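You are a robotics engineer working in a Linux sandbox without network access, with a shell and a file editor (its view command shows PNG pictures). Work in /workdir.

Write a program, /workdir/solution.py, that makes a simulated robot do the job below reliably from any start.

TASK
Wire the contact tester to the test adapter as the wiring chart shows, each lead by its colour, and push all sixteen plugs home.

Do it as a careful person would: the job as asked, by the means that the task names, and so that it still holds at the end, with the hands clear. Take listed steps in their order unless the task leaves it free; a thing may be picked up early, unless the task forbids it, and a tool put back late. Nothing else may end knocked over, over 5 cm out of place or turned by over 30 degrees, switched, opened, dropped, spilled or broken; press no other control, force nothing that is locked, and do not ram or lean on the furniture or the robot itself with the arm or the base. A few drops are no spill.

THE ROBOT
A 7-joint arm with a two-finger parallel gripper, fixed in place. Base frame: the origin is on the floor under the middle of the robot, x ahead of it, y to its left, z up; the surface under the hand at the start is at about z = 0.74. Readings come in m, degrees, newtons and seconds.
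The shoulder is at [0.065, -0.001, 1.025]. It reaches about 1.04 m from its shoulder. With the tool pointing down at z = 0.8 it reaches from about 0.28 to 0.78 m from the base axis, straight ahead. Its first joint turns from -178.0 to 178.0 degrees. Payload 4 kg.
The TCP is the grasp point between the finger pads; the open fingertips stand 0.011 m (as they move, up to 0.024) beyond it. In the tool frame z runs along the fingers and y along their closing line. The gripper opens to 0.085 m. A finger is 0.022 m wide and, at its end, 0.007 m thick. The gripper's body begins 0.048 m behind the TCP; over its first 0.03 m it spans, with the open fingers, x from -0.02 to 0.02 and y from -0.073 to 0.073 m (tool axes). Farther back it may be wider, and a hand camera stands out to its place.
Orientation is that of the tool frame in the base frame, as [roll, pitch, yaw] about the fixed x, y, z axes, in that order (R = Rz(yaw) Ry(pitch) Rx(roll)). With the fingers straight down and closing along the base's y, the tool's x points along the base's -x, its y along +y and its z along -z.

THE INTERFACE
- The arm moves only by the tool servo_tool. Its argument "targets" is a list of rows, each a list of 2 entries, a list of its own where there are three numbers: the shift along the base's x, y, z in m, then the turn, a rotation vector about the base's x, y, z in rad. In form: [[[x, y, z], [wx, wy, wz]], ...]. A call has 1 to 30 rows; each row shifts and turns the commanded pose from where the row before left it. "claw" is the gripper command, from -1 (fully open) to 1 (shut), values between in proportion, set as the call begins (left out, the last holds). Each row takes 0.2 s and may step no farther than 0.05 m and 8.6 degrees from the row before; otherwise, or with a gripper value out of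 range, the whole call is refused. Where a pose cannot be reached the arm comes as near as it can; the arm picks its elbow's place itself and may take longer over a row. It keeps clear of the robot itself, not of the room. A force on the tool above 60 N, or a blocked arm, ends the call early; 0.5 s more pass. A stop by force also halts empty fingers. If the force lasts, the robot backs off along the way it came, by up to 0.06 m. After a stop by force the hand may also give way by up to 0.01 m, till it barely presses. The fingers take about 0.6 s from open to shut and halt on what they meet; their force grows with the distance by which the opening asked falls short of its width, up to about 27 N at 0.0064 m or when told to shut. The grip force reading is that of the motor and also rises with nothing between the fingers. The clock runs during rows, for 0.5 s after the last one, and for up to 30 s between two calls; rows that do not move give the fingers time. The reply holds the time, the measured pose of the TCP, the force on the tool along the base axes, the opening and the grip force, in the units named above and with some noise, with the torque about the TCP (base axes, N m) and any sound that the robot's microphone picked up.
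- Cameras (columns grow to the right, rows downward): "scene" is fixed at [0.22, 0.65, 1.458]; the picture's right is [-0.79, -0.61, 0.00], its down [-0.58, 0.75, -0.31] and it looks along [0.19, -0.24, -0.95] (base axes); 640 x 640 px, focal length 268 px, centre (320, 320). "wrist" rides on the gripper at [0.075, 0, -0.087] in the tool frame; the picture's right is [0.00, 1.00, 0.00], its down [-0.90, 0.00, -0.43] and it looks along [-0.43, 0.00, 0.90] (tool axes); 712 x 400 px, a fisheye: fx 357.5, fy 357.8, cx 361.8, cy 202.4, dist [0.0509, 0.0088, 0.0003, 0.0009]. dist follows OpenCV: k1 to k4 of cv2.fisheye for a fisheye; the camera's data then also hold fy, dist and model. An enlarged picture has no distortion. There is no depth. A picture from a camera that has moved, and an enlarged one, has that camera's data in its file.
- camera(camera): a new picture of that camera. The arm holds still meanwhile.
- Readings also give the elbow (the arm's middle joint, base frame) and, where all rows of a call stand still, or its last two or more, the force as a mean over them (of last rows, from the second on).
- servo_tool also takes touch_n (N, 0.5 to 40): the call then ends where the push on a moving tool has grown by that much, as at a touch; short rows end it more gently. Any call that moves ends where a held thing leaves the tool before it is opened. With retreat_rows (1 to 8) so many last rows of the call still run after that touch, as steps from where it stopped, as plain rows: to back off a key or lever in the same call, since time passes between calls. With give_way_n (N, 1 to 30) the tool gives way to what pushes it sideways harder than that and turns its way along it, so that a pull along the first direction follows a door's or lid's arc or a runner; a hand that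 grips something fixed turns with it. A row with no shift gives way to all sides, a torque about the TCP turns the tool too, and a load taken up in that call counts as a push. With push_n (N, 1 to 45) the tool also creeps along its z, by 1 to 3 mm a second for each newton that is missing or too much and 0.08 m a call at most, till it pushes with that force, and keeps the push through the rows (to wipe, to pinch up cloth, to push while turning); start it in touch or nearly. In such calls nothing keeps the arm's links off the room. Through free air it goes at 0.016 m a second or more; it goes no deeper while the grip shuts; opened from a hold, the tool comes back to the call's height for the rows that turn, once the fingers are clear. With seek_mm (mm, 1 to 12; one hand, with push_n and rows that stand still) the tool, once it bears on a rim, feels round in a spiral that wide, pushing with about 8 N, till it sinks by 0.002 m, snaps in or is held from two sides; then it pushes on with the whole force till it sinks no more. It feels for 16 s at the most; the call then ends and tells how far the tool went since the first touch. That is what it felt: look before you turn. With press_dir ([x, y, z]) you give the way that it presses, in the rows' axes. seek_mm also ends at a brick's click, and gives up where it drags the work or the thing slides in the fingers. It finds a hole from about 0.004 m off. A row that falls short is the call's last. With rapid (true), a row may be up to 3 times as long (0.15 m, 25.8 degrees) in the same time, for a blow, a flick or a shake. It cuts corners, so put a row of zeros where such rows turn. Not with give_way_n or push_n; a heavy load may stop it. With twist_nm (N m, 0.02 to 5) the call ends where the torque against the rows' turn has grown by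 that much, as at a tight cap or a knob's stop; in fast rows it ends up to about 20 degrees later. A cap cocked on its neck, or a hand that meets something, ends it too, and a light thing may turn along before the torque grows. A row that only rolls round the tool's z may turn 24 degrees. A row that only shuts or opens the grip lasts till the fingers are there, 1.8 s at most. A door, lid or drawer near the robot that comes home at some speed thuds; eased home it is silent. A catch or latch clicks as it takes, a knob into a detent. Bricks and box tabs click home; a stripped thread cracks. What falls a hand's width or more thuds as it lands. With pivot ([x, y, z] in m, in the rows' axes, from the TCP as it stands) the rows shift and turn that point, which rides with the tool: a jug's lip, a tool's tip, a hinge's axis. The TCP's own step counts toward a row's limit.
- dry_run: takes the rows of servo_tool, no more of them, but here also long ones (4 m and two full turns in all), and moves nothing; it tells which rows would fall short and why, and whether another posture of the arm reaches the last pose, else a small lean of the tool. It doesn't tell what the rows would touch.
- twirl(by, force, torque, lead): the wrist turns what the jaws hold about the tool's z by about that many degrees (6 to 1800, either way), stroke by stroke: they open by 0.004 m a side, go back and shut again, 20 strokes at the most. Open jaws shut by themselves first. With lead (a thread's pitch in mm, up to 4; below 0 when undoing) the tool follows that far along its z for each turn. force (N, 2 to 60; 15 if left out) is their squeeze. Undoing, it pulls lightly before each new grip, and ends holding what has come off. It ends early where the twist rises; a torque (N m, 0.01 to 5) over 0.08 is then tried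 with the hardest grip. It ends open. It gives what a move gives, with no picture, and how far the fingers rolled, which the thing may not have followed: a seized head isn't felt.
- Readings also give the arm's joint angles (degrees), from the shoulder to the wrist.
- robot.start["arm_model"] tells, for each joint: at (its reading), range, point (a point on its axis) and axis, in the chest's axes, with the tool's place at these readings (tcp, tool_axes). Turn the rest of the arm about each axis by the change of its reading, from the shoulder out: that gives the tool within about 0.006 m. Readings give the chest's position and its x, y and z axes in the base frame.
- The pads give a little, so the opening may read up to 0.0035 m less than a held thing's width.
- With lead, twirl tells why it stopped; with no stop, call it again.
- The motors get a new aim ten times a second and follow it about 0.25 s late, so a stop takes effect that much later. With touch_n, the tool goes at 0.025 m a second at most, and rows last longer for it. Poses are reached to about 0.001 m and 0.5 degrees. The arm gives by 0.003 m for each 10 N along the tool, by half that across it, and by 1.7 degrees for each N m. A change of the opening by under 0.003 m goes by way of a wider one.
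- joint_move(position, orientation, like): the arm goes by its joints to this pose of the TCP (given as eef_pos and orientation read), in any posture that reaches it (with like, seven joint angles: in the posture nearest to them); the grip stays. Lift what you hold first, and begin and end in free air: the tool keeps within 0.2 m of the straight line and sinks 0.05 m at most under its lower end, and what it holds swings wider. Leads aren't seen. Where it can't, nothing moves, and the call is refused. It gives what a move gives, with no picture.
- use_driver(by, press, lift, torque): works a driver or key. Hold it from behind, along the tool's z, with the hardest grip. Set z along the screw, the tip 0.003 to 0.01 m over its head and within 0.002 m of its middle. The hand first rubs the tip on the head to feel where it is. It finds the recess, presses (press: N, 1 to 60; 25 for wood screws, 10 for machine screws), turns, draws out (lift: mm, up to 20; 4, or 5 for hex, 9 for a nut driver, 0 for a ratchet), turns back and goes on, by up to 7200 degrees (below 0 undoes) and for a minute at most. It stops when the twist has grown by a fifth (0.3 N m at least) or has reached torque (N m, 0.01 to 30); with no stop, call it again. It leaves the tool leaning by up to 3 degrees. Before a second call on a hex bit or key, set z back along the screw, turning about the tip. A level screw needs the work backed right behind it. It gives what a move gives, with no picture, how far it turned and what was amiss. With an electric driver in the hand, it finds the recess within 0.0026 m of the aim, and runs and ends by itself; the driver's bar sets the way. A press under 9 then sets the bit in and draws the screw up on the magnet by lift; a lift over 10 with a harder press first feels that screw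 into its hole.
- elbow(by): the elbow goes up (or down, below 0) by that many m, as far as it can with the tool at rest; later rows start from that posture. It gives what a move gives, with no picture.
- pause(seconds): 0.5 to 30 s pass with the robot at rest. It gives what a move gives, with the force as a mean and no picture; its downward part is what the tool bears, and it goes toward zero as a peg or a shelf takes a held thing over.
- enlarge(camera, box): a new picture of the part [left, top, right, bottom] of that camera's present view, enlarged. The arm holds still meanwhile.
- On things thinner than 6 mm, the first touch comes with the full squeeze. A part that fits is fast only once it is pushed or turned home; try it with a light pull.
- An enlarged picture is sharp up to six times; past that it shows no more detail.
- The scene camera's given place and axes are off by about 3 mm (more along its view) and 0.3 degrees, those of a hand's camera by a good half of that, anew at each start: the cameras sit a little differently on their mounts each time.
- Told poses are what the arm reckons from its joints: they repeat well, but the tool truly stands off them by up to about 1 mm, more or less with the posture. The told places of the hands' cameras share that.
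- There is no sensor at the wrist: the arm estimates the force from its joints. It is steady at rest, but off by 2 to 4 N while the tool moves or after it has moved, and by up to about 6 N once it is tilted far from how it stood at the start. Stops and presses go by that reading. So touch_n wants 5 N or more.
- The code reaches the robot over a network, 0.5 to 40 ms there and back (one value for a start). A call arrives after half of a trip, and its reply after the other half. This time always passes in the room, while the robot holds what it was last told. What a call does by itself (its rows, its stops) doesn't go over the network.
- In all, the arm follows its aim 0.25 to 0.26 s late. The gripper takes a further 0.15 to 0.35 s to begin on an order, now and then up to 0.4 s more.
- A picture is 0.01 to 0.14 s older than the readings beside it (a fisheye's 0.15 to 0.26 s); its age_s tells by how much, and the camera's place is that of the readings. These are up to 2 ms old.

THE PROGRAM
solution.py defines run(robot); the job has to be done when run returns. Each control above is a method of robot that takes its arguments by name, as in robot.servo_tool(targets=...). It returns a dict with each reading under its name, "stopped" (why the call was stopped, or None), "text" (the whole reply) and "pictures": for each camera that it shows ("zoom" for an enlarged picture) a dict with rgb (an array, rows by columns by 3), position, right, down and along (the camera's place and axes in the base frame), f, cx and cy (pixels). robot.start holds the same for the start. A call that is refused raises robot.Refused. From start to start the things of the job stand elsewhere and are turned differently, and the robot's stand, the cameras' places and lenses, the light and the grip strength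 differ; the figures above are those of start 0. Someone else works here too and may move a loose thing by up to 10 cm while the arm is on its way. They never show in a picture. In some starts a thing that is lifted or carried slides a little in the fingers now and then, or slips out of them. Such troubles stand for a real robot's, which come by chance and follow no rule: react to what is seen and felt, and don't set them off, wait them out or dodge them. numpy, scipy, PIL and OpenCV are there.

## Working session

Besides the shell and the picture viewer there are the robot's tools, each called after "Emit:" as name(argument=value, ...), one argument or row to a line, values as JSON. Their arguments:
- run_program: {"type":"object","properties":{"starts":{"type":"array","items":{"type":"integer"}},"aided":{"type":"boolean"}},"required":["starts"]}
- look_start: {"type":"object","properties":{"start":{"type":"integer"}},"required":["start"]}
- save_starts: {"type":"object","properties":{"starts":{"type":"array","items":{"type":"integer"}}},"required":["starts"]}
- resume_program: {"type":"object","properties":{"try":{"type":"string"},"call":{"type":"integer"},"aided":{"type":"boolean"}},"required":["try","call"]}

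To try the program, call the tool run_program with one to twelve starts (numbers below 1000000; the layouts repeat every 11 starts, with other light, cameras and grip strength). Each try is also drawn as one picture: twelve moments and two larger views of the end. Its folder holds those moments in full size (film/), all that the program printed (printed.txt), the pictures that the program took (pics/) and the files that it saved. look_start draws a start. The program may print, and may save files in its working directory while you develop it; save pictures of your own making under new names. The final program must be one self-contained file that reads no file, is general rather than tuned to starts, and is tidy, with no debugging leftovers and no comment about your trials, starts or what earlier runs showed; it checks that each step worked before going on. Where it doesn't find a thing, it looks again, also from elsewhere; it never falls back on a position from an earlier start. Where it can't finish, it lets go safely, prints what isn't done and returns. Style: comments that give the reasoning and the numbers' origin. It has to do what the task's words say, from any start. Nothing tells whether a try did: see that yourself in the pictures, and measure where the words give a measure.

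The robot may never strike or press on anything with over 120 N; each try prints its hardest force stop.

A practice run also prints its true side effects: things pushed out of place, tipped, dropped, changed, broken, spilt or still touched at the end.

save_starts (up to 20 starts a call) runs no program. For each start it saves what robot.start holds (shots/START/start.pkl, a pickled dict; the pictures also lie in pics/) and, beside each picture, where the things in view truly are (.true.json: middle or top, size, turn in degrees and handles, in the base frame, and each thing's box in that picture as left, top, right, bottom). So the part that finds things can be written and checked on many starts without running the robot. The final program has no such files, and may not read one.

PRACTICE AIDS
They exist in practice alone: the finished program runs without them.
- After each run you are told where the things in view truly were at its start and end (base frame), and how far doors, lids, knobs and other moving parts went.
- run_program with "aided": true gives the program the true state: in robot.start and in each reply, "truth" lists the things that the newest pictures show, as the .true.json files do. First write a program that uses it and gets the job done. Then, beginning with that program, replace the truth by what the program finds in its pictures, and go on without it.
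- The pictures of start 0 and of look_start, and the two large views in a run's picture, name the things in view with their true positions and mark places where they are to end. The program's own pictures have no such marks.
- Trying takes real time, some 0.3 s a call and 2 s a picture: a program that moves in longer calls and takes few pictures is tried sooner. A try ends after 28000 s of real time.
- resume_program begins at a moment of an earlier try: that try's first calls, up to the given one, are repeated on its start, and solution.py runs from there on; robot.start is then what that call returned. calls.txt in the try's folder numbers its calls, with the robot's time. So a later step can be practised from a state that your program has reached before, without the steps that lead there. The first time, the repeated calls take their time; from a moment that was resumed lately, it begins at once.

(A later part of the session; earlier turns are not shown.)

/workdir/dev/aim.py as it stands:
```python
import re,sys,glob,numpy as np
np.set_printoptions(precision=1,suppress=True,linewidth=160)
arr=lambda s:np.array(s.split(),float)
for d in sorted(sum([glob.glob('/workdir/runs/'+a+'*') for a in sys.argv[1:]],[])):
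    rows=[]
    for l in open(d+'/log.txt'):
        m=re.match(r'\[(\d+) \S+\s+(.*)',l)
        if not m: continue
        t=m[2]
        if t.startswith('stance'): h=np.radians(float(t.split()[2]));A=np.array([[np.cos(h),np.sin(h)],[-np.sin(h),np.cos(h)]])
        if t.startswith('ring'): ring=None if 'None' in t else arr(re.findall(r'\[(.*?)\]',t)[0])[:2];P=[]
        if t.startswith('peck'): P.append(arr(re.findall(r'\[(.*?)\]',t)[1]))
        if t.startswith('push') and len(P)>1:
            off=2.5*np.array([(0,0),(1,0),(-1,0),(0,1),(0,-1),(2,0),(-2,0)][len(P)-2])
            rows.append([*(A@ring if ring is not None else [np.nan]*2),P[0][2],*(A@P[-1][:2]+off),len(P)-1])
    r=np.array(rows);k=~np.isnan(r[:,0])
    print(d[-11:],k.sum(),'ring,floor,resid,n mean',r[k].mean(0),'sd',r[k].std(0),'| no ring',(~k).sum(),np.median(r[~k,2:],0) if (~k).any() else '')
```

Emit:
run_program(
  starts=[0,1,3,17,5,8],
  aided=true,
)

```text
start 0: the program ran to its end; ended at 1170 s after 771 calls; force stops 0; side effects: none; picture: runs/015_start0/film.png
truly, at the start (base frame, m): red test lead middle [0.668, 0.055, 0.743]; red test plug middle [0.558, 0.115, 0.746], turned 151.0 degrees; red test plug middle [0.587, 0.146, 0.746], turned 147.0 degrees; blue test lead middle [0.162, 0.629, 0.743]; blue test plug middle [0.249, 0.541, 0.746], turned 146.0 degrees; blue test plug middle [0.273, 0.574, 0.746], turned 144.0 degrees; yellow test lead middle [0.827, 0.231, 0.743]; yellow test plug middle [0.704, 0.245, 0.746], turned 176.0 degrees; yellow test plug middle [0.715, 0.284, 0.746], turned 162.0 degrees; green test lead middle [0.007, 0.512, 0.743]; green test plug middle [0.101, 0.431, 0.746], turned 174.0 degrees; green test plug middle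 [0.122, 0.465, 0.746], turned 156.0 degrees; white test lead middle [0.216, 0.717, 0.743]; white test plug middle [0.289, 0.617, 0.746], turned 142.0 degrees; white test plug middle [0.317, 0.645, 0.746], turned 132.0 degrees; black test lead middle [0.564, -0.055, 0.742]
truly, at the end (base frame, m): red test lead middle [0.407, 0.388, 0.843]; red test plug middle [0.288, 0.469, 0.802], turned 110.0 degrees; red test plug middle [0.489, 0.268, 0.802], turned -10.0 degrees; blue test lead middle [0.397, 0.365, 0.835]; blue test plug middle [0.412, 0.251, 0.802], turned 180.0 degrees; blue test plug middle [0.317, 0.439, 0.802], turned -75.0 degrees; yellow test lead middle [0.365, 0.329, 0.83]; yellow test plug middle [0.347, 0.41, 0.802], turned -180.0 degrees; yellow test plug middle [0.429, 0.327, 0.802], turned 5.0 degrees; green test lead middle [0.386, 0.275, 0.838]; green test plug middle [0.377, 0.38, 0.802], turned -85.0 degrees; green test plug middle [0.472, 0.192, 0.802], turned 70.0 degrees; white test lead middle [0.335, 0.334, 0.85]; white test plug middle [0.459, 0.298, 0.802], turned -170.0 degrees; white test plug middle [0.241, 0.422, 0.802], turned -75.0 degrees; black test lead middle [0.353, 0.301, 0.833]

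start 1: the program crashed; ended at 18 s after 11 calls; force stops 0; side effects: none; picture: runs/015_start1/film.png
truly, at the start (base frame, m): red test lead middle [0.719, -0.014, 0.744]; red test plug middle [0.652, 0.09, 0.746], turned -164.0 degrees; red test plug middle [0.689, 0.107, 0.746], turned 155.0 degrees; blue test lead middle [0.273, 0.61, 0.743]; blue test plug middle [0.343, 0.508, 0.746], turned 136.0 degrees; blue test plug middle [0.372, 0.536, 0.746], turned 133.0 degrees; yellow test lead middle [0.88, 0.135, 0.743]; yellow test plug middle [0.798, 0.227, 0.746], turned 134.0 degrees; yellow test plug middle [0.831, 0.249, 0.746], turned 120.0 degrees; green test lead middle [0.136, 0.559, 0.743]; green test plug middle [0.189, 0.447, 0.746], turned 130.0 degrees; green test plug middle [0.222, 0.47, 0.746], turned 120.0 degrees; white test lead middle [0.342, 0.727, 0.743]; white test plug middle [0.382, 0.61, 0.746], turned 124.0 degrees; white test plug middle [0.418, 0.629, 0.746], turned 114.0 degrees; black test lead middle [0.699, -0.077, 0.744]
truly, at the end (base frame, m): red test lead middle [0.719, -0.014, 0.744]; red test plug middle [0.652, 0.09, 0.746], turned -164.0 degrees; red test plug middle [0.689, 0.107, 0.746], turned 155.0 degrees; blue test lead middle [0.273, 0.61, 0.743]; blue test plug middle [0.343, 0.508, 0.746], turned 136.0 degrees; blue test plug middle [0.372, 0.536, 0.746], turned 133.0 degrees; yellow test lead middle [0.88, 0.135, 0.743]; yellow test plug middle [0.798, 0.227, 0.746], turned 134.0 degrees; yellow test plug middle [0.831, 0.249, 0.746], turned 120.0 degrees; green test lead middle [0.136, 0.559, 0.743]; green test plug middle [0.189, 0.447, 0.746], turned 130.0 degrees;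 green test plug middle [0.222, 0.47, 0.746], turned 120.0 degrees; white test lead middle [0.342, 0.727, 0.743]; white test plug middle [0.382, 0.61, 0.746], turned 124.0 degrees; white test plug middle [0.418, 0.629, 0.746], turned 114.0 degrees; black test lead middle [0.699, -0.077, 0.744]
Traceback (most recent call last):
  File "solution.py", line 1574, in run
    j=Job(robot);j.prepare();w=j.worker;arm=j.arm
                 ~~~~~~~~~^^
  File "solution.py", line 1440, in prepare
    self.chart = read_chart(views[0])
                 ~~~~~~~~~~^^^^^^^^^^
  File "solution.py", line 687, in read_chart
    raise Trouble("the chart isn't wholly in sight")
<run_path>.Trouble: the chart isn't wholly in sight

start 3: the program ran to its end; ended at 1147 s after 760 calls; force stops 0; side effects: none; picture: runs/015_start3/film.png
truly, at the start (base frame, m): red test lead middle [0.602, 0.007, 0.743]; red test plug middle [0.513, 0.096, 0.746], turned 133.0 degrees; red test plug middle [0.548, 0.116, 0.746], turned 122.0 degrees; blue test lead middle [0.123, 0.595, 0.743]; blue test plug middle [0.208, 0.505, 0.746], turned 144.0 degrees; blue test plug middle [0.232, 0.537, 0.746], turned 142.0 degrees; yellow test lead middle [0.708, 0.103, 0.743]; yellow test plug middle [0.635, 0.203, 0.746], turned 127.0 degrees; yellow test plug middle [0.671, 0.221, 0.746], turned 116.0 degrees; green test lead middle [0.02, 0.488, 0.743]; green test plug middle [0.103, 0.396, 0.746], turned 147.0 degrees; green test plug middle [0.128, 0.427, 0.746], turned 137.0 degrees; white test lead middle [0.148, 0.664, 0.743]; white test plug middle [0.257, 0.606, 0.746], turned 167.0 degrees; white test plug middle [0.27, 0.643, 0.746], turned 157.0 degrees; black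 test lead middle [0.527, -0.031, 0.743]
truly, at the end (base frame, m): red test lead middle [0.355, 0.343, 0.857]; red test plug middle [0.453, 0.233, 0.802], turned 80.0 degrees; red test plug middle [0.252, 0.434, 0.802], turned -165.0 degrees; blue test lead middle [0.368, 0.326, 0.834]; blue test plug middle [0.377, 0.216, 0.802], turned -176.0 degrees; blue test plug middle [0.282, 0.404, 0.802], turned -80.0 degrees; yellow test lead middle [0.315, 0.295, 0.832]; yellow test plug middle [0.312, 0.374, 0.804], turned 104.0 degrees; yellow test plug middle [0.394, 0.292, 0.802], turned -7.0 degrees; green test lead middle [0.388, 0.253, 0.834]; green test plug middle [0.341, 0.344, 0.802], turned -80.0 degrees; green test plug middle [0.436, 0.156, 0.802], turned -10.0 degrees; white test lead middle [0.299, 0.301, 0.847]; white test plug middle [0.423, 0.262, 0.802], turned -175.0 degrees; white test plug middle [0.206, 0.387, 0.802], turned -65.0 degrees; black test lead middle [0.305, 0.242, 0.835]

start 17: the program ran to its end; ended at 1196 s after 780 calls; force stops 0; side effects: none; picture: runs/015_start17/film.png
truly, at the start (base frame, m): red test lead middle [0.88, 0.028, 0.744]; red test plug middle [0.76, 0.057, 0.746], turned 83.0 degrees; red test plug middle [0.774, 0.092, 0.746], turned 89.0 degrees; blue test lead middle [0.352, 0.604, 0.743]; blue test plug middle [0.419, 0.499, 0.746], turned 129.0 degrees; blue test plug middle [0.449, 0.526, 0.746], turned 128.0 degrees; yellow test lead middle [0.935, 0.117, 0.743]; yellow test plug middle [0.854, 0.207, 0.746], turned -140.0 degrees; yellow test plug middle [0.885, 0.233, 0.746], turned 158.0 degrees; green test lead middle [0.2, 0.456, 0.742]; green test plug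 middle [0.302, 0.386, 0.746], turned -147.0 degrees; green test plug middle [0.319, 0.423, 0.746], turned -155.0 degrees; white test lead middle [0.344, 0.688, 0.743]; white test plug middle [0.436, 0.604, 0.746], turned 145.0 degrees; white test plug middle [0.457, 0.638, 0.746], turned 147.0 degrees; black test lead middle [0.77, -0.071, 0.743]
truly, at the end (base frame, m): red test lead middle [0.544, 0.307, 0.871]; red test plug middle [0.665, 0.233, 0.802], turned -46.0 degrees; red test plug middle [0.464, 0.434, 0.802], turned 0.0 degrees; blue test lead middle [0.493, 0.29, 0.827]; blue test plug middle [0.494, 0.404, 0.802], turned -89.0 degrees; blue test plug middle [0.589, 0.216, 0.802], turned -5.0 degrees; yellow test lead middle [0.516, 0.292, 0.825]; yellow test plug middle [0.524, 0.374, 0.802], turned -1.0 degrees; yellow test plug middle [0.606, 0.292, 0.802], turned -146.0 degrees; green test lead middle [0.555, 0.223, 0.833]; green test plug middle [0.554, 0.344, 0.802], turned -95.0 degrees; green test plug middle [0.648, 0.156, 0.802], turned -10.0 degrees; white test lead middle [0.511, 0.297, 0.847]; white test plug middle [0.636, 0.262, 0.802], turned -170.0 degrees; white test plug middle [0.418, 0.387, 0.802], turned -91.0 degrees; black test lead middle [0.509, 0.233, 0.825]

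start 5: the program crashed; ended at 18 s after 12 calls; force stops 0; side effects: none; picture: runs/015_start5/film.png
truly, at the start (base frame, m): red test lead middle [0.772, 0.045, 0.743]; red test plug middle [0.685, 0.132, 0.746], turned -167.0 degrees; red test plug middle [0.715, 0.156, 0.746], turned -171.0 degrees; blue test lead middle [0.258, 0.66, 0.743]; blue test plug middle [0.344, 0.572, 0.746], turned 145.0 degrees; blue test plug middle [0.368, 0.604, 0.746], turned 143.0 degrees; yellow test lead middle [0.965, 0.219, 0.743]; yellow test plug middle [0.864, 0.29, 0.746], turned 147.0 degrees; yellow test plug middle [0.892, 0.319, 0.746], turned 133.0 degrees; green test lead middle [0.163, 0.491, 0.742]; green test plug middle [0.265, 0.421, 0.746], turned -136.0 degrees; green test plug middle [0.282, 0.457, 0.746], turned -149.0 degrees; white test lead middle [0.362, 0.731, 0.743]; white test plug middle [0.457, 0.651, 0.746], turned 156.0 degrees; white test plug middle [0.477, 0.686, 0.746], turned 146.0 degrees; black test lead middle [0.736, 0.006, 0.743]
truly, at the end (base frame, m): red test lead middle [0.772, 0.045, 0.743]; red test plug middle [0.685, 0.132, 0.746], turned -167.0 degrees; red test plug middle [0.715, 0.156, 0.746], turned -171.0 degrees; blue test lead middle [0.258, 0.66, 0.743]; yellow test lead middle [0.965, 0.219, 0.743]; yellow test plug middle [0.864, 0.29, 0.746], turned 147.0 degrees; yellow test plug middle [0.892, 0.319, 0.746], turned 133.0 degrees; green test lead middle [0.163, 0.491, 0.742]; green test plug middle [0.265, 0.421, 0.746], turned -136.0 degrees; green test plug middle [0.282, 0.457, 0.746], turned -149.0 degrees; white test lead middle [0.362, 0.731, 0.743]; white test plug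 middle [0.457, 0.651, 0.746], turned 156.0 degrees; white test plug middle [0.477, 0.686, 0.746], turned 146.0 degrees; black test lead middle [0.736, 0.006, 0.743]; black test plug middle [0.626, 0.075, 0.746], turned 137.0 degrees; black test plug middle [0.658, 0.093, 0.746], turned -6.0 degrees
Traceback (most recent call last):
  File "solution.py", line 1574, in run
    j=Job(robot);j.prepare();w=j.worker;arm=j.arm
                 ~~~~~~~~~^^
  File "solution.py", line 1440, in prepare
    self.chart = read_chart(views[0])
                 ~~~~~~~~~~^^^^^^^^^^
  File "solution.py", line 687, in read_chart
    raise Trouble("the chart isn't wholly in sight")
<run_path>.Trouble: the chart isn't wholly in sight

start 8: the program crashed; ended at 17 s after 11 calls; force stops 0; side effects: none; picture: runs/015_start8/film.png
truly, at the start (base frame, m): red test lead middle [0.818, -0.028, 0.743]; red test plug middle [0.715, 0.042, 0.746], turned 140.0 degrees; red test plug middle [0.743, 0.071, 0.746], turned 132.0 degrees; blue test lead middle [0.323, 0.58, 0.743]; blue test plug middle [0.377, 0.469, 0.746], turned 127.0 degrees; blue test plug middle [0.41, 0.492, 0.746], turned 124.0 degrees; yellow test lead middle [0.911, 0.066, 0.743]; yellow test plug middle [0.818, 0.148, 0.746], turned 141.0 degrees; yellow test plug middle [0.849, 0.174, 0.746], turned 127.0 degrees; green test lead middle [0.164, 0.432, 0.743]; green test plug middle [0.258, 0.351, 0.746], turned 164.0 degrees; green test plug middle [0.279, 0.386, 0.746], turned 147.0 degrees; white test lead middle [0.387, 0.675, 0.743]; white test plug middle [0.442, 0.564, 0.746], turned 132.0 degrees; white test plug middle [0.475, 0.587, 0.746], turned 122.0 degrees; black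 test lead middle [0.696, -0.094, 0.743]
truly, at the end (base frame, m): red test lead middle [0.818, -0.028, 0.743]; red test plug middle [0.715, 0.042, 0.746], turned 140.0 degrees; red test plug middle [0.743, 0.071, 0.746], turned 132.0 degrees; blue test lead middle [0.323, 0.58, 0.743]; blue test plug middle [0.377, 0.469, 0.746], turned 127.0 degrees; blue test plug middle [0.41, 0.492, 0.746], turned 124.0 degrees; yellow test lead middle [0.911, 0.066, 0.743]; yellow test plug middle [0.818, 0.148, 0.746], turned 141.0 degrees; yellow test plug middle [0.849, 0.174, 0.746], turned 127.0 degrees; green test lead middle [0.164, 0.432, 0.743]; green test plug middle [0.258, 0.351, 0.746], turned 164.0 degrees; green test plug middle [0.279, 0.386, 0.746], turned 147.0 degrees; white test lead middle [0.387, 0.675, 0.743]; white test plug middle [0.442, 0.564, 0.746], turned 132.0 degrees; white test plug middle [0.475, 0.587, 0.746], turned 122.0 degrees; black test lead middle [0.696, -0.094, 0.743]
Traceback (most recent call last):
  File "solution.py", line 1574, in run
    j=Job(robot);j.prepare();w=j.worker;arm=j.arm
                 ~~~~~~~~~^^
  File "solution.py", line 1440, in prepare
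    self.chart = read_chart(views[0])
                 ~~~~~~~~~~^^^^^^^^^^
  File "solution.py", line 687, in read_chart
    raise Trouble("the chart isn't wholly in sight")
<run_path>.Trouble: the chart isn't wholly in sight
```

```bash
cd /workdir; python3 dev/picks.py 015 -q; python3 dev/aim.py 015
```

```text
== 015_start0 1170/1571]
62 purple [393 -29 14] h-48 up31 .88 | y-30 p90 w0.0 !72 the fingers don't hold the plug'
154 yellow [395 130 6] h62 .93 !154 FISH !158 unplug !159 pop !159 haul 13/.74** A
344 green [-36 -105 6] h-92 .79 !344 FISH !348 unplug !349 pop !349 haul !353 the arm didn't get there (it fel
== 015_start1 13/17]

== 015_start17 1196/1615]
63 purple [372 80 6] h103 .78 !63 FISH !68 unplug !69 pop !69 haul 13/.79** E
142 yellow [458 120 6] h83 .94, [402 108 6] h110 .94 | y121 p55 9/.68 5/.68*** A
327 green [-38 -92 11] h-95 up-17 .89 !327 FISH !331 unplug !332 pop !332 haul 13/.81** 4
439 black [383 -46 6] h80 .73 | y-46 p45 k-40 l10 +4 w6.5 !445 the fingers don't hold the plug'
451 black [377 -28 6] h92 .74 !455 the fingers can't get at the plu
462 black [377 -28 6] h92 .78 !462 FISH !467 unplug !468 pop !468 haul 14/.77** G
== 015_start3 1147/1504]
57 purple [402 2 25] h-38 up27 .73 | y2 p90 !72 STOP stopped in row 15: the held thing left the tool; the co !75 the fingers don't hold the plug'
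625 red [374 -68 6] h-88 .95 !625 FISH !629 unplug !630 pop !630 haul !631 STOP stopped in row 9: the arm was blocked; the commanded po !631 pop, thud !631 the arm didn't get there (stoppe !631  the fingers don't hold the plug !634 the arm didn't get there (it fel
640 red [363 -161 6] h-104 .93 | y-161 p90 !649 haul 21/.66 -1/.6 34/.75 7/.66 7/.78** C
== 015_start5 13/14]

== 015_start8 12/16]

/015_start0 13 ring,floor,resid,n mean [ 0.  -0.  -1.3 -0.1  0.   1. ] sd [0.3 0.1 0.7 0.7 0.2 0. ] | no ring 5 [-1.4 -0.2 -0.1  1. ]Traceback (most recent call last):
  File "/workdir/dev/aim.py", line 16, in <module>
    r=np.array(rows);k=~np.isnan(r[:,0])
                                 ~^^^^^
IndexError: too many indices for array: array is 1-dimensional, but 2 were indexed
```

```bash
cd /workdir; ls; ls src dev runs; wc -l src/*.py; cat dev/mk.sh; cat dev/e11.py
```

```text
dev
pics
runs
shots
solution.py
src
start0
dev:
aim.py
e1.py
e10.py
e11.py
e2.py
e3.py
e4.py
e5.py
e6.py
e7.py
e8.py
e9.py
frames.pkl
g1.py
g10.py
g11.py
g12.py
g13.py
g14.py
g15.py
g2.py
g3.py
g4.py
g5.py
g6.py
g7.py
g8.py
g9.py
lg.sh
lib.py
lib0.py
mk.sh
picks.py
sh.py
show.sh
src_v1
u.py

runs:
002_start5
003_start9
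004_start9
005_start9
006_start9
007_start0
007_start16
007_start3
007_start6
008_start2
009_start0
009_start17
009_start3
010_start0
010_start17
010_start3
011_start0
011_start1
011_start17
011_start3
012_start1
013_start1
014_start1
015_start0
015_start1
015_start17
015_start3
015_start5
015_start8

src:
10_base.py
15_shapes.py
20_arm.py
25_see.py
30_bench.py
35_chart.py
40_plugs.py
50_work.py
60_job.py
90_dev.py
  133 src/10_base.py
   80 src/15_shapes.py
  206 src/20_arm.py
   93 src/25_see.py
  122 src/30_bench.py
   62 src/35_chart.py
  256 src/40_plugs.py
  463 src/50_work.py
  122 src/60_job.py
   35 src/90_dev.py
 1572 total
#!/bin/bash
cd /workdir; cat src/[1-8]*.py src/90_dev.py $1 > solution.py; python3 -m pyflakes solution.py 2>/dev/null | head; python3 -c "import ast;ast.parse(open('solution.py').read())"
def run(robot):
    j=Job(robot);j.prepare();w=j.worker;arm=j.arm
    for c in j.order():
        j.connect(c)
        w.go(*arm.viewpoint(PANEL_MIDDLE, 0.36, tool_axes(90., 60.), above=9),opening=FULL_OPENING);arm.look(PANEL_MIDDLE);log("panel",c)
    for dx,s in [(-0.1,(0.7,0.35,-1)),(-0.1,(-0.3,0.8,-1)),(0.1,(0.3,0.8,-1)),(0.1,(-0.7,0.35,-1))]:
        w.survey(PANEL_MIDDLE+dx*EX+0.02*UP,unit(s),0.25,unit(np.cross(UP,s)));log("inspect")
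```

```bash
cd /workdir; cat src/10_base.py src/15_shapes.py src/20_arm.py
```

```text
import collections
import itertools

import cv2
import numpy as np
from scipy import ndimage
from scipy.optimize import least_squares, linear_sum_assignment
from scipy.spatial.transform import Rotation

# ---------------------------------------------------------------------------
# The equipment. Lengths are in m, measured by triangulation in enlarged
# pictures. Bench frame: the origin is on the mat under socket 1, x runs along
# the socket rows toward the adapter, y toward the chart, z up.
# ---------------------------------------------------------------------------
EX, EY, UP = np.eye(3)
PANEL_Z = 0.050                     # top of both boxes
RING_R = 0.009                      # coloured ring round a socket
SOCKETS = {name: np.array([0.042 * (i % 4) + 0.200 * (i // 8), -0.066 * (i % 8 // 4), PANEL_Z])
           for i, name in enumerate("12345678ABCDEFGH")}
PANEL_MIDDLE = np.mean(list(SOCKETS.values()), axis=0)
# The paints, as RGB in neutral light; the tester's rings show them in this order.
PAINTS = {"red": (200, 45, 45), "blue": (45, 85, 200), "yellow": (220, 190, 45),
          "green": (45, 150, 75), "white": (220, 222, 228), "black": (42, 42, 46),
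          "orange": (230, 115, 45), "purple": (110, 55, 170)}


class Trouble(Exception):
    """A step didn't work; the caller may look again and repeat it."""


def unit(v):
    v = np.asarray(v, float)
    return v / (np.linalg.norm(v, axis=-1, keepdims=True) + 1e-12)


def norm(v):
    return np.linalg.norm(v, axis=-1)


def dot(a, b):
    return np.sum(a * b, axis=-1)


def turn(vector):
    """Rotation matrix of a rotation vector."""
    return Rotation.from_rotvec(vector).as_matrix()


def turn_of(matrix):
    """Rotation vector of a rotation matrix."""
    return Rotation.from_matrix(matrix).as_rotvec()


def level(heading):
    """Level unit vector with this heading (degrees from x toward y)."""
    a = np.radians(heading)
    return np.stack([np.cos(a), np.sin(a), np.zeros_like(a)], axis=-1)


def heading_of(v):
    return np.degrees(np.arctan2(v[..., 1], v[..., 0]))


def wrap(degrees):
    return (degrees + 180) % 360 - 180


def tool_axes(heading, dip):
    """Tool axes (as columns) for fingers that point `dip` degrees below the level
    direction `heading` and close level. Below a dip of 90 the camera is on top."""
    h, d = level(heading), np.radians(dip)[..., None]
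    x, z = h * np.sin(d) + UP * np.cos(d), h * np.cos(d) - UP * np.sin(d)
    return np.stack([x, np.cross(z, x), z], axis=-1)


def grid(*axes):
    """Every combination of the given values, one flat array for each axis."""
    return [a.ravel() for a in np.meshgrid(*axes, indexing="ij")]


def sample(image, px):
    """Bilinear values of an image at pixel places (pixel centres lie at +0.5)."""
    flat = (px.reshape(-1, 2) - 0.5).astype(np.float32)
    count = len(flat)
    flat = np.pad(flat, ((0, -count % 1024), (0, 0))).reshape(-1, 1024, 2)  # remap limits a side
    out = cv2.remap(image, flat, None, cv2.INTER_LINEAR, borderMode=cv2.BORDER_CONSTANT)
    return out.reshape((-1,) + image.shape[2:])[:count].reshape(px.shape[:-1] + image.shape[2:])


def blur(image, sigma):
    return cv2.GaussianBlur(image.astype(np.float32), (0, 0), sigma)


class View:
    """A picture without distortion, and its camera (axes: right, down, along as columns)."""

    def __init__(self, picture, place, axes):
        self.rgb, self.f = picture["rgb"], picture["f"]
        self.centre = np.array([picture["cx"], picture["cy"]])
        self.place, self.axes = place, axes
        self.tool = None        # a wrist view's tool pose (place, axes) ...
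        self.opening = None     # ... and finger opening
        self.known, self.neutral, self.paints = None, None, {}      # kept by paint_map

    def pixel(self, points):
        q = (points - self.place) @ self.axes
        return self.centre + self.f * q[..., :2] / np.maximum(q[..., 2:], 1e-3)

    def ray(self, px):
        q = (np.asarray(px, float) - self.centre) / self.f
        return unit(np.concatenate([q, np.ones_like(q[..., :1])], axis=-1) @ self.axes.T)

    def at_height(self, px, z):
        ray = self.ray(px)
        return self.place + ray * ((z - self.place[2]) / ray[..., 2])[..., None]

    def inside(self, points, border=2):
        px = self.pixel(points)
        return np.all((px > border) & (px < np.array(self.rgb.shape[1::-1]) - border), axis=-1)

    def plan(self, xs, ys, z, image=None):
        """The picture (or a map of its size) laid on the level plane at height z."""
        x, y = np.meshgrid(xs, ys)
        points = np.stack([x, y, np.full_like(x, z)], axis=-1)
        return sample(self.rgb if image is None else image, self.pixel(points))


def told_pose(picture):
    """A camera's place and axes in the base frame, as the robot tells them."""
    axes = np.column_stack([picture[k] for k in ("right", "down", "along")])
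    return np.array(picture["position"], float), Rotation.from_matrix(axes).as_matrix()


# ---------------------------------------------------------------------------
# Shapes, for keeping clear. A box is (x0, y0, z0, x1, y1, z1).
# ---------------------------------------------------------------------------
BODY_HALF, BODY_SIDE, BODY_ROUND = 0.016, 0.0065, 0.003     # a plug's 32 x 13 x 13 mm body
PIN_END, TAIL_END = 0.034, -0.026   # along its axis, from the middle of the body
MAT = (-0.42, -0.20, -1.0, 0.75, 0.31, 0.0)
TESTER = (-0.027, -0.124, 0.0, 0.153, 0.096, PANEL_Z)
ADAPTER = (0.173, -0.124, 0.0, 0.353, 0.096, PANEL_Z)
FURNITURE = np.array([MAT, TESTER, ADAPTER,
                      (0.193, 0.030, 0.0, 0.333, 0.090, 0.070),     # the adapter's contact block
                      (-1.50, -0.25, -0.05, -0.44, 0.31, 0.10),     # the next bench and its trays
                      (-1.50, 0.29, -1.0, 1.50, 1.00, 2.0),         # wall behind, with its sill
                      (0.75, -2.00, -1.0, 1.50, 1.00, 2.0)])        # wall on the right
CHART_CORNER = np.array([-0.052, 0.115, 0.0])   # lower left
CHART_WIDTH, CHART_HEIGHT = 0.425, 0.31
CHART_UP = unit([0, 0.165, 0.26])
CORNERS = np.array(list(itertools.product((0, 3), (1, 4), (2, 5))))


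def fingertip(opening):
    """How far the fingertips stand beyond the TCP: they swing on 57 mm links."""
    return 0.024 - 0.057 + np.sqrt(0.057 ** 2 - (opening / 2 - 0.006) ** 2)


def finger_boxes(opening):
    """Pad, its backing and the linkage of both fingers, in the tool frame."""
    y, z = opening / 2, fingertip(opening)
    one = np.array([(-0.011, y, z - 0.038, 0.011, y + 0.007, z),
                    (-0.0075, y + 0.007, z - 0.038, 0.0075, y + 0.017, z - 0.009),
                    (-0.014, y, z - 0.058, 0.014, y + 0.030, z - 0.038),
                    (-0.020, y * 0.6 + 0.002, -0.06, 0.020, 0.064 + y * 0.25, z - 0.058)])
    return np.vstack([one, one[:, [0, 4, 2, 3, 1, 5]] * [1, -1, 1, 1, -1, 1]])


def hand_boxes(opening):
    return np.vstack([finger_boxes(opening),
                      [(-0.030, -0.070, -0.090, 0.030, 0.070, -0.060),      # knuckles
                       (-0.040, -0.040, -0.310, 0.040, 0.040, -0.090),      # body and wrist
                       (0.065, -0.014, -0.118, 0.097, 0.014, -0.087),       # camera
                       (-0.053, -0.016, -0.123, -0.030, 0.016, -0.084),     # block opposite it
                       (0.040, -0.046, -0.165, 0.082, 0.046, -0.140)]])     # the wrist's own module


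def box_distance(points, boxes):
    """Distance from points to the nearest of some boxes; below 0 inside."""
    nearest = np.inf
    for box in np.atleast_2d(boxes).astype(np.float32):
        x, y, z = (np.maximum(box[i] - points[..., i], points[..., i] - box[i + 3]) for i in range(3))
        outside = np.sqrt(sum(np.maximum(d, 0) ** 2 for d in (x, y, z)))
        nearest = np.minimum(nearest, outside + np.minimum(np.maximum(np.maximum(x, y), z), 0))
    return nearest


def room_at(points):
    """Distance from points to the fixed things. The chart may be loose, so it gets 1 cm more."""
    q = points - CHART_CORNER
    chart = np.maximum(q @ np.cross(EX, CHART_UP), abs(q[..., 0] - CHART_WIDTH / 2) - CHART_WIDTH / 2)
    return np.minimum(box_distance(points, FURNITURE), chart - 0.01)


def clearance(p, R, opening):
    """Room between the hand and the fixed things, for tool poses. The pads may come close;
    parts farther back are given a margin that grows to 2 cm."""
    points = np.vstack([np.column_stack(grid(*[
        np.linspace(box[i], box[i + 3], 2 + int((box[i + 3] - box[i]) / 0.036)) for i in range(3)]))
        for box in hand_boxes(opening)])
    margin = np.clip(-0.1 * points[:, 2], 0, 0.02)
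    placed = p[..., None, :] + points @ np.swapaxes(R, -1, -2)
    return np.min(room_at(placed.astype(np.float32)) - margin, axis=-1)


def crowding(p, R, boxes, points):
    """How many of the points lie in or within 1 mm of tool-frame boxes, for each tool pose."""
    counts = np.zeros(len(p))
    for i in range(0, len(p) if len(points) else 0, 200):
        local = ((points - p[i:i + 200, None]) @ R[i:i + 200]).astype(np.float32)
        counts[i:i + 200] = np.sum(box_distance(local, boxes) < 0.001, axis=1)
    return counts


# ---------------------------------------------------------------------------
# The arm, commanded in the bench frame
# ---------------------------------------------------------------------------
FULL_OPENING = 0.085
ROW_SHIFT, ROW_TURN = 0.045, 8.0    # just under the limits of a servo row


class Arm:
    def __init__(self, robot):
        self.robot = robot
        self.origin, self.frame = np.zeros(3), np.eye(3)    # the bench, in the base frame
        self.take(robot.start)
        # Rows count from the commanded pose, so that is kept beside the measured one.
        self.aim_base = self.pose_base
        self.lens = robot.start["pictures"]["wrist"]
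        place, axes = told_pose(self.lens)
        p, R = self.pose_base
        self.told_mount = R.T @ (place - p), R.T @ axes     # wrist camera in the tool frame
        self.mount = self.told_mount
        model = robot.start["arm_model"]
        joints = np.array(model["point"]) + robot.start["chest position"]
        self.shoulder_base = np.array([*joints[0, :2], joints[1, 2]])
        self.upper = norm(joints[3] - joints[1])
        self.fore = norm(joints[5] - joints[3])
        self.hand = norm(np.array(model["tcp"]) - model["point"][5])

    def take(self, reply):
        self.reply = reply
        self.pose_base = (np.array(reply["eef_pos"], float),
                          Rotation.from_euler("xyz", reply["orientation"], degrees=True).as_matrix())
        self.opening = reply["gripper_width"]
        self.joints = np.array(reply["joint angles"], float)

    def to_bench(self, p, R):
        return (p - self.origin) @ self.frame, self.frame.T @ R

    def to_base(self, p, R):
        return self.origin + self.frame @ p, self.frame @ R

    @property
    def pose(self):
        return self.to_bench(*self.pose_base)

    @property
    def aim(self):
        return self.to_bench(*self.aim_base)

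    @property
    def shoulder(self):
        return (self.shoulder_base - self.origin) @ self.frame

    @property
    def force(self):
        return np.array(self.reply.get("mean force", self.reply["contact_force"])) @ self.frame

    # ----- reach -----

    def posture(self, p, R):
        """For tool poses: the distance from shoulder to wrist, and the seven joint angles
        (degrees) with the elbow straight up and the wrist bent forward."""
        x, z = R[..., 0], R[..., 2]
        line = p - self.hand * z - self.shoulder
        reach, line = norm(line), unit(line)
        side = unit(np.cross(UP, line))
        lift, bend = (np.arccos(np.clip((reach ** 2 + a ** 2 - b ** 2) / (2 * reach * a), -1, 1))
                      for a, b in [(self.upper, self.fore), (self.fore, self.upper)])
        fore = line * np.cos(bend)[..., None] - np.cross(line, side) * np.sin(bend)[..., None]
        hinge = unit(np.cross(fore, z))
        return reach, np.degrees([
            np.radians(heading_of(line @ self.frame.T)), np.arccos(line[..., 2]) - lift,
            0 * reach, lift + bend,
            np.arctan2(dot(np.cross(hinge, side), fore), dot(side, hinge)),
            np.arccos(np.clip(dot(fore, z), -1, 1)),
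            np.arctan2(dot(x, hinge), dot(x, np.cross(z, hinge)))])

    def ease(self, p, R):
        """How far tool poses stay inside the arm's range: below 0 is out of it, 1 is ample.
        A nearly straight wrist counts as out, because joints 5 and 7 whirl round there."""
        reach, (*_, j5, j6, j7) = self.posture(p, R)
        return np.minimum.reduce([(self.upper + self.fore - 0.012 - reach) / 0.05,
                                  (reach - 0.27) / 0.05,    # the elbow's stop is at 0.245
                                  (112 - j6) / 15, (j6 - 15) / 15, (150 - abs(j5)) / 25,
                                  (160 - abs(j7)) / 25, np.ones_like(reach)])

    def lean_and_roll(self, p, R):
        """Splits an orientation into its lean from straight down (a rotation vector) and its
        heading, the latter unwrapped round the arm's own direction as joint 7 demands."""
        axis = np.cross(-UP, R[:, 2])
        lean = unit(axis) * np.arctan2(norm(axis), -R[2, 2])
        outward = 90 + wrap(heading_of(p - self.hand * R[:, 2] - self.shoulder) - 90)
        expected = outward + self.posture(p, R)[1][6]
        return lean, expected + wrap(heading_of(turn(-lean) @ R[:, 0]) - expected)

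    def path(self, stations, point=(0, 0, 0), step=ROW_SHIFT, start=None):
        """Poses, a row apart, through the stations. `point` (tool frame) moves in straight
        lines, and the tool rolls the way round that spares joint 7 its stop."""
        poses = [start or self.aim]
        for p1, R1 in stations:
            p0, R0 = poses[-1]
            (lean0, roll0), (lean1, roll1) = self.lean_and_roll(p0, R0), self.lean_and_roll(p1, R1)
            if norm(turn_of(R1 @ R0.T)) < 0.2:
                roll1 = roll0 + wrap(roll1 - roll0)
            angle = np.hypot(np.degrees(norm(lean1 - lean0)), roll1 - roll0)
            for count in itertools.count(max(1, int(max(norm(p1 - p0) / step, angle / ROW_TURN)))):
                t = np.linspace(0, 1, count + 1)[:, None]
                Rs = turn(lean0 + t * (lean1 - lean0)) @ tool_axes(
                    roll0 + t[:, 0] * (roll1 - roll0), np.full(count + 1, 90.0))
                ps = (1 - t) * (p0 + R0 @ point) + t * (p1 + R1 @ point) - Rs @ point
                turns = np.degrees(norm(turn_of(Rs[1:] @ Rs[:-1].transpose(0, 2, 1))))
                if norm(np.diff(ps, axis=0)).max() <= step * 1.05 and turns.max() <= ROW_TURN * 1.05:
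                    break
            poses += list(zip(ps[1:], Rs[1:]))
        return poses[1:]

    def rows(self, poses):
        poses = [self.aim_base] + [self.to_base(*pose) for pose in poses]
        return [[(p1 - p0).tolist(), turn_of(R1 @ R0.T).tolist()]
                for (p0, R0), (p1, R1) in zip(poses, poses[1:])]

    def can_follow(self, poses):
        """Asks the robot itself whether it would reach all these poses."""
        keep = np.unique(np.linspace(len(poses) - 1, 0, 30).round().astype(int))
        try:
            return "would fall short" not in self.robot.dry_run(
                targets=self.rows([poses[i] for i in keep]))
        except self.robot.Refused:
            return False

    # ----- moving -----

    def follow(self, poses, opening=None, rest=0, **options):
        """Runs through the poses and `rest` still rows. Returns why it stopped early, or None."""
        poses = list(poses) + [poses[-1] if len(poses) else self.aim] * rest
        if opening is not None:
            options["claw"] = float(np.clip(1 - 2 * opening / FULL_OPENING, -1, 1))
        self.heard = ""
        for first in range(0, len(poses), 30):
            part, before = poses[first:first + 30], self.aim
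            self.take(self.robot.servo_tool(targets=self.rows(part), **options))
            self.heard += str(self.reply.get("heard", ""))
            if self.reply["stopped"]:
                self.aim_base = self.pose_base
                return self.reply["stopped"]
            self.aim_base = self.to_base(*part[-1])
        return None

    def travel(self, stations, point=(0, 0, 0), step=ROW_SHIFT, rest=1, **options):
        """Goes through free air. The arm lets its elbow sag sideways as the hand turns, so long
        ways go in stretches with the elbow raised again after each."""
        poses = self.path(stations, point, step)
        stretches = np.array_split(np.arange(len(poses)), -(-len(poses) // 14))
        for stretch in stretches:
            stopped = self.follow([poses[i] for i in stretch],
                                  rest=rest if stretch is stretches[-1] else 0, **options)
            (p, R), (aim_p, aim_R) = self.pose, self.aim
            if stopped or norm(p - aim_p) > 0.006 or norm(turn_of(R @ aim_R.T)) > 0.06:
                log("SHORT", p, aim_p, self.joints, self.force, self.reply["text"][:300])  #D
                self.aim_base = self.pose_base
                raise Trouble(f"the arm didn't get there ({stopped or 'it fell short'})")
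            if abs(self.joints[2]) > 30 and p[2] > 0.06:
                self.take(self.robot.elbow(by=0.3))

    def unload(self):
        """Brings the commanded pose back to the measured one, so that the arm stops pressing."""
        self.follow([self.pose])

    def move(self, p, R=None, step=ROW_SHIFT, **options):
        station = np.asarray(p, float), self.aim[1] if R is None else R
        return self.follow(self.path([station], step=step), **options)

    def grip(self, opening):
        self.follow([], opening=opening, rest=1)

    # ----- looking -----

    def wrist_view(self, picture):
        """Places a wrist picture by the tool's pose and the calibrated mount. The place that
        comes with a picture wanders by 3 mm against the tool's as the hand turns."""
        p, R = self.to_bench(*picture["tool"])
        view = View(picture, p + R @ self.mount[0], R @ self.mount[1])
        view.tool, view.opening = (p, R), self.opening
        return view

    def snap(self, target, size):
        """An enlarged wrist picture, `size` fisheye pixels wide, round a point."""
        p, R = self.pose
        q = ((target - p) @ R - self.mount[0]) @ self.mount[1]
        angle = np.arctan2(norm(q[:2]), q[2])
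        px = unit(q[:2]) * self.lens["f"] * angle * (1 + self.lens["dist"][0] * angle ** 2)
        px += self.lens["cx"], self.lens["cy"]
        limit = np.array(self.lens["rgb"].shape[1::-1]) - size
        left, top = np.clip(px - size / 2, 0, limit).astype(int).tolist()
        reply = self.robot.enlarge(camera="wrist", box=[left, top, left + size, top + size])
        return dict(reply["pictures"]["zoom"], tool=self.pose_base)

    def look(self, target, size=400):
        return self.wrist_view(self.snap(target, size))

    def viewpoint(self, target, distance, R, above=0.0):
        """The tool pose with axes R whose camera sees `target` from that distance, `above`
        degrees over the middle of its picture (the fingers fill the lower part)."""
        a = np.radians(above)
        sight = self.mount[1] @ [0, -np.sin(a), np.cos(a)]
        return target - R @ (self.mount[0] + distance * sight), R
```

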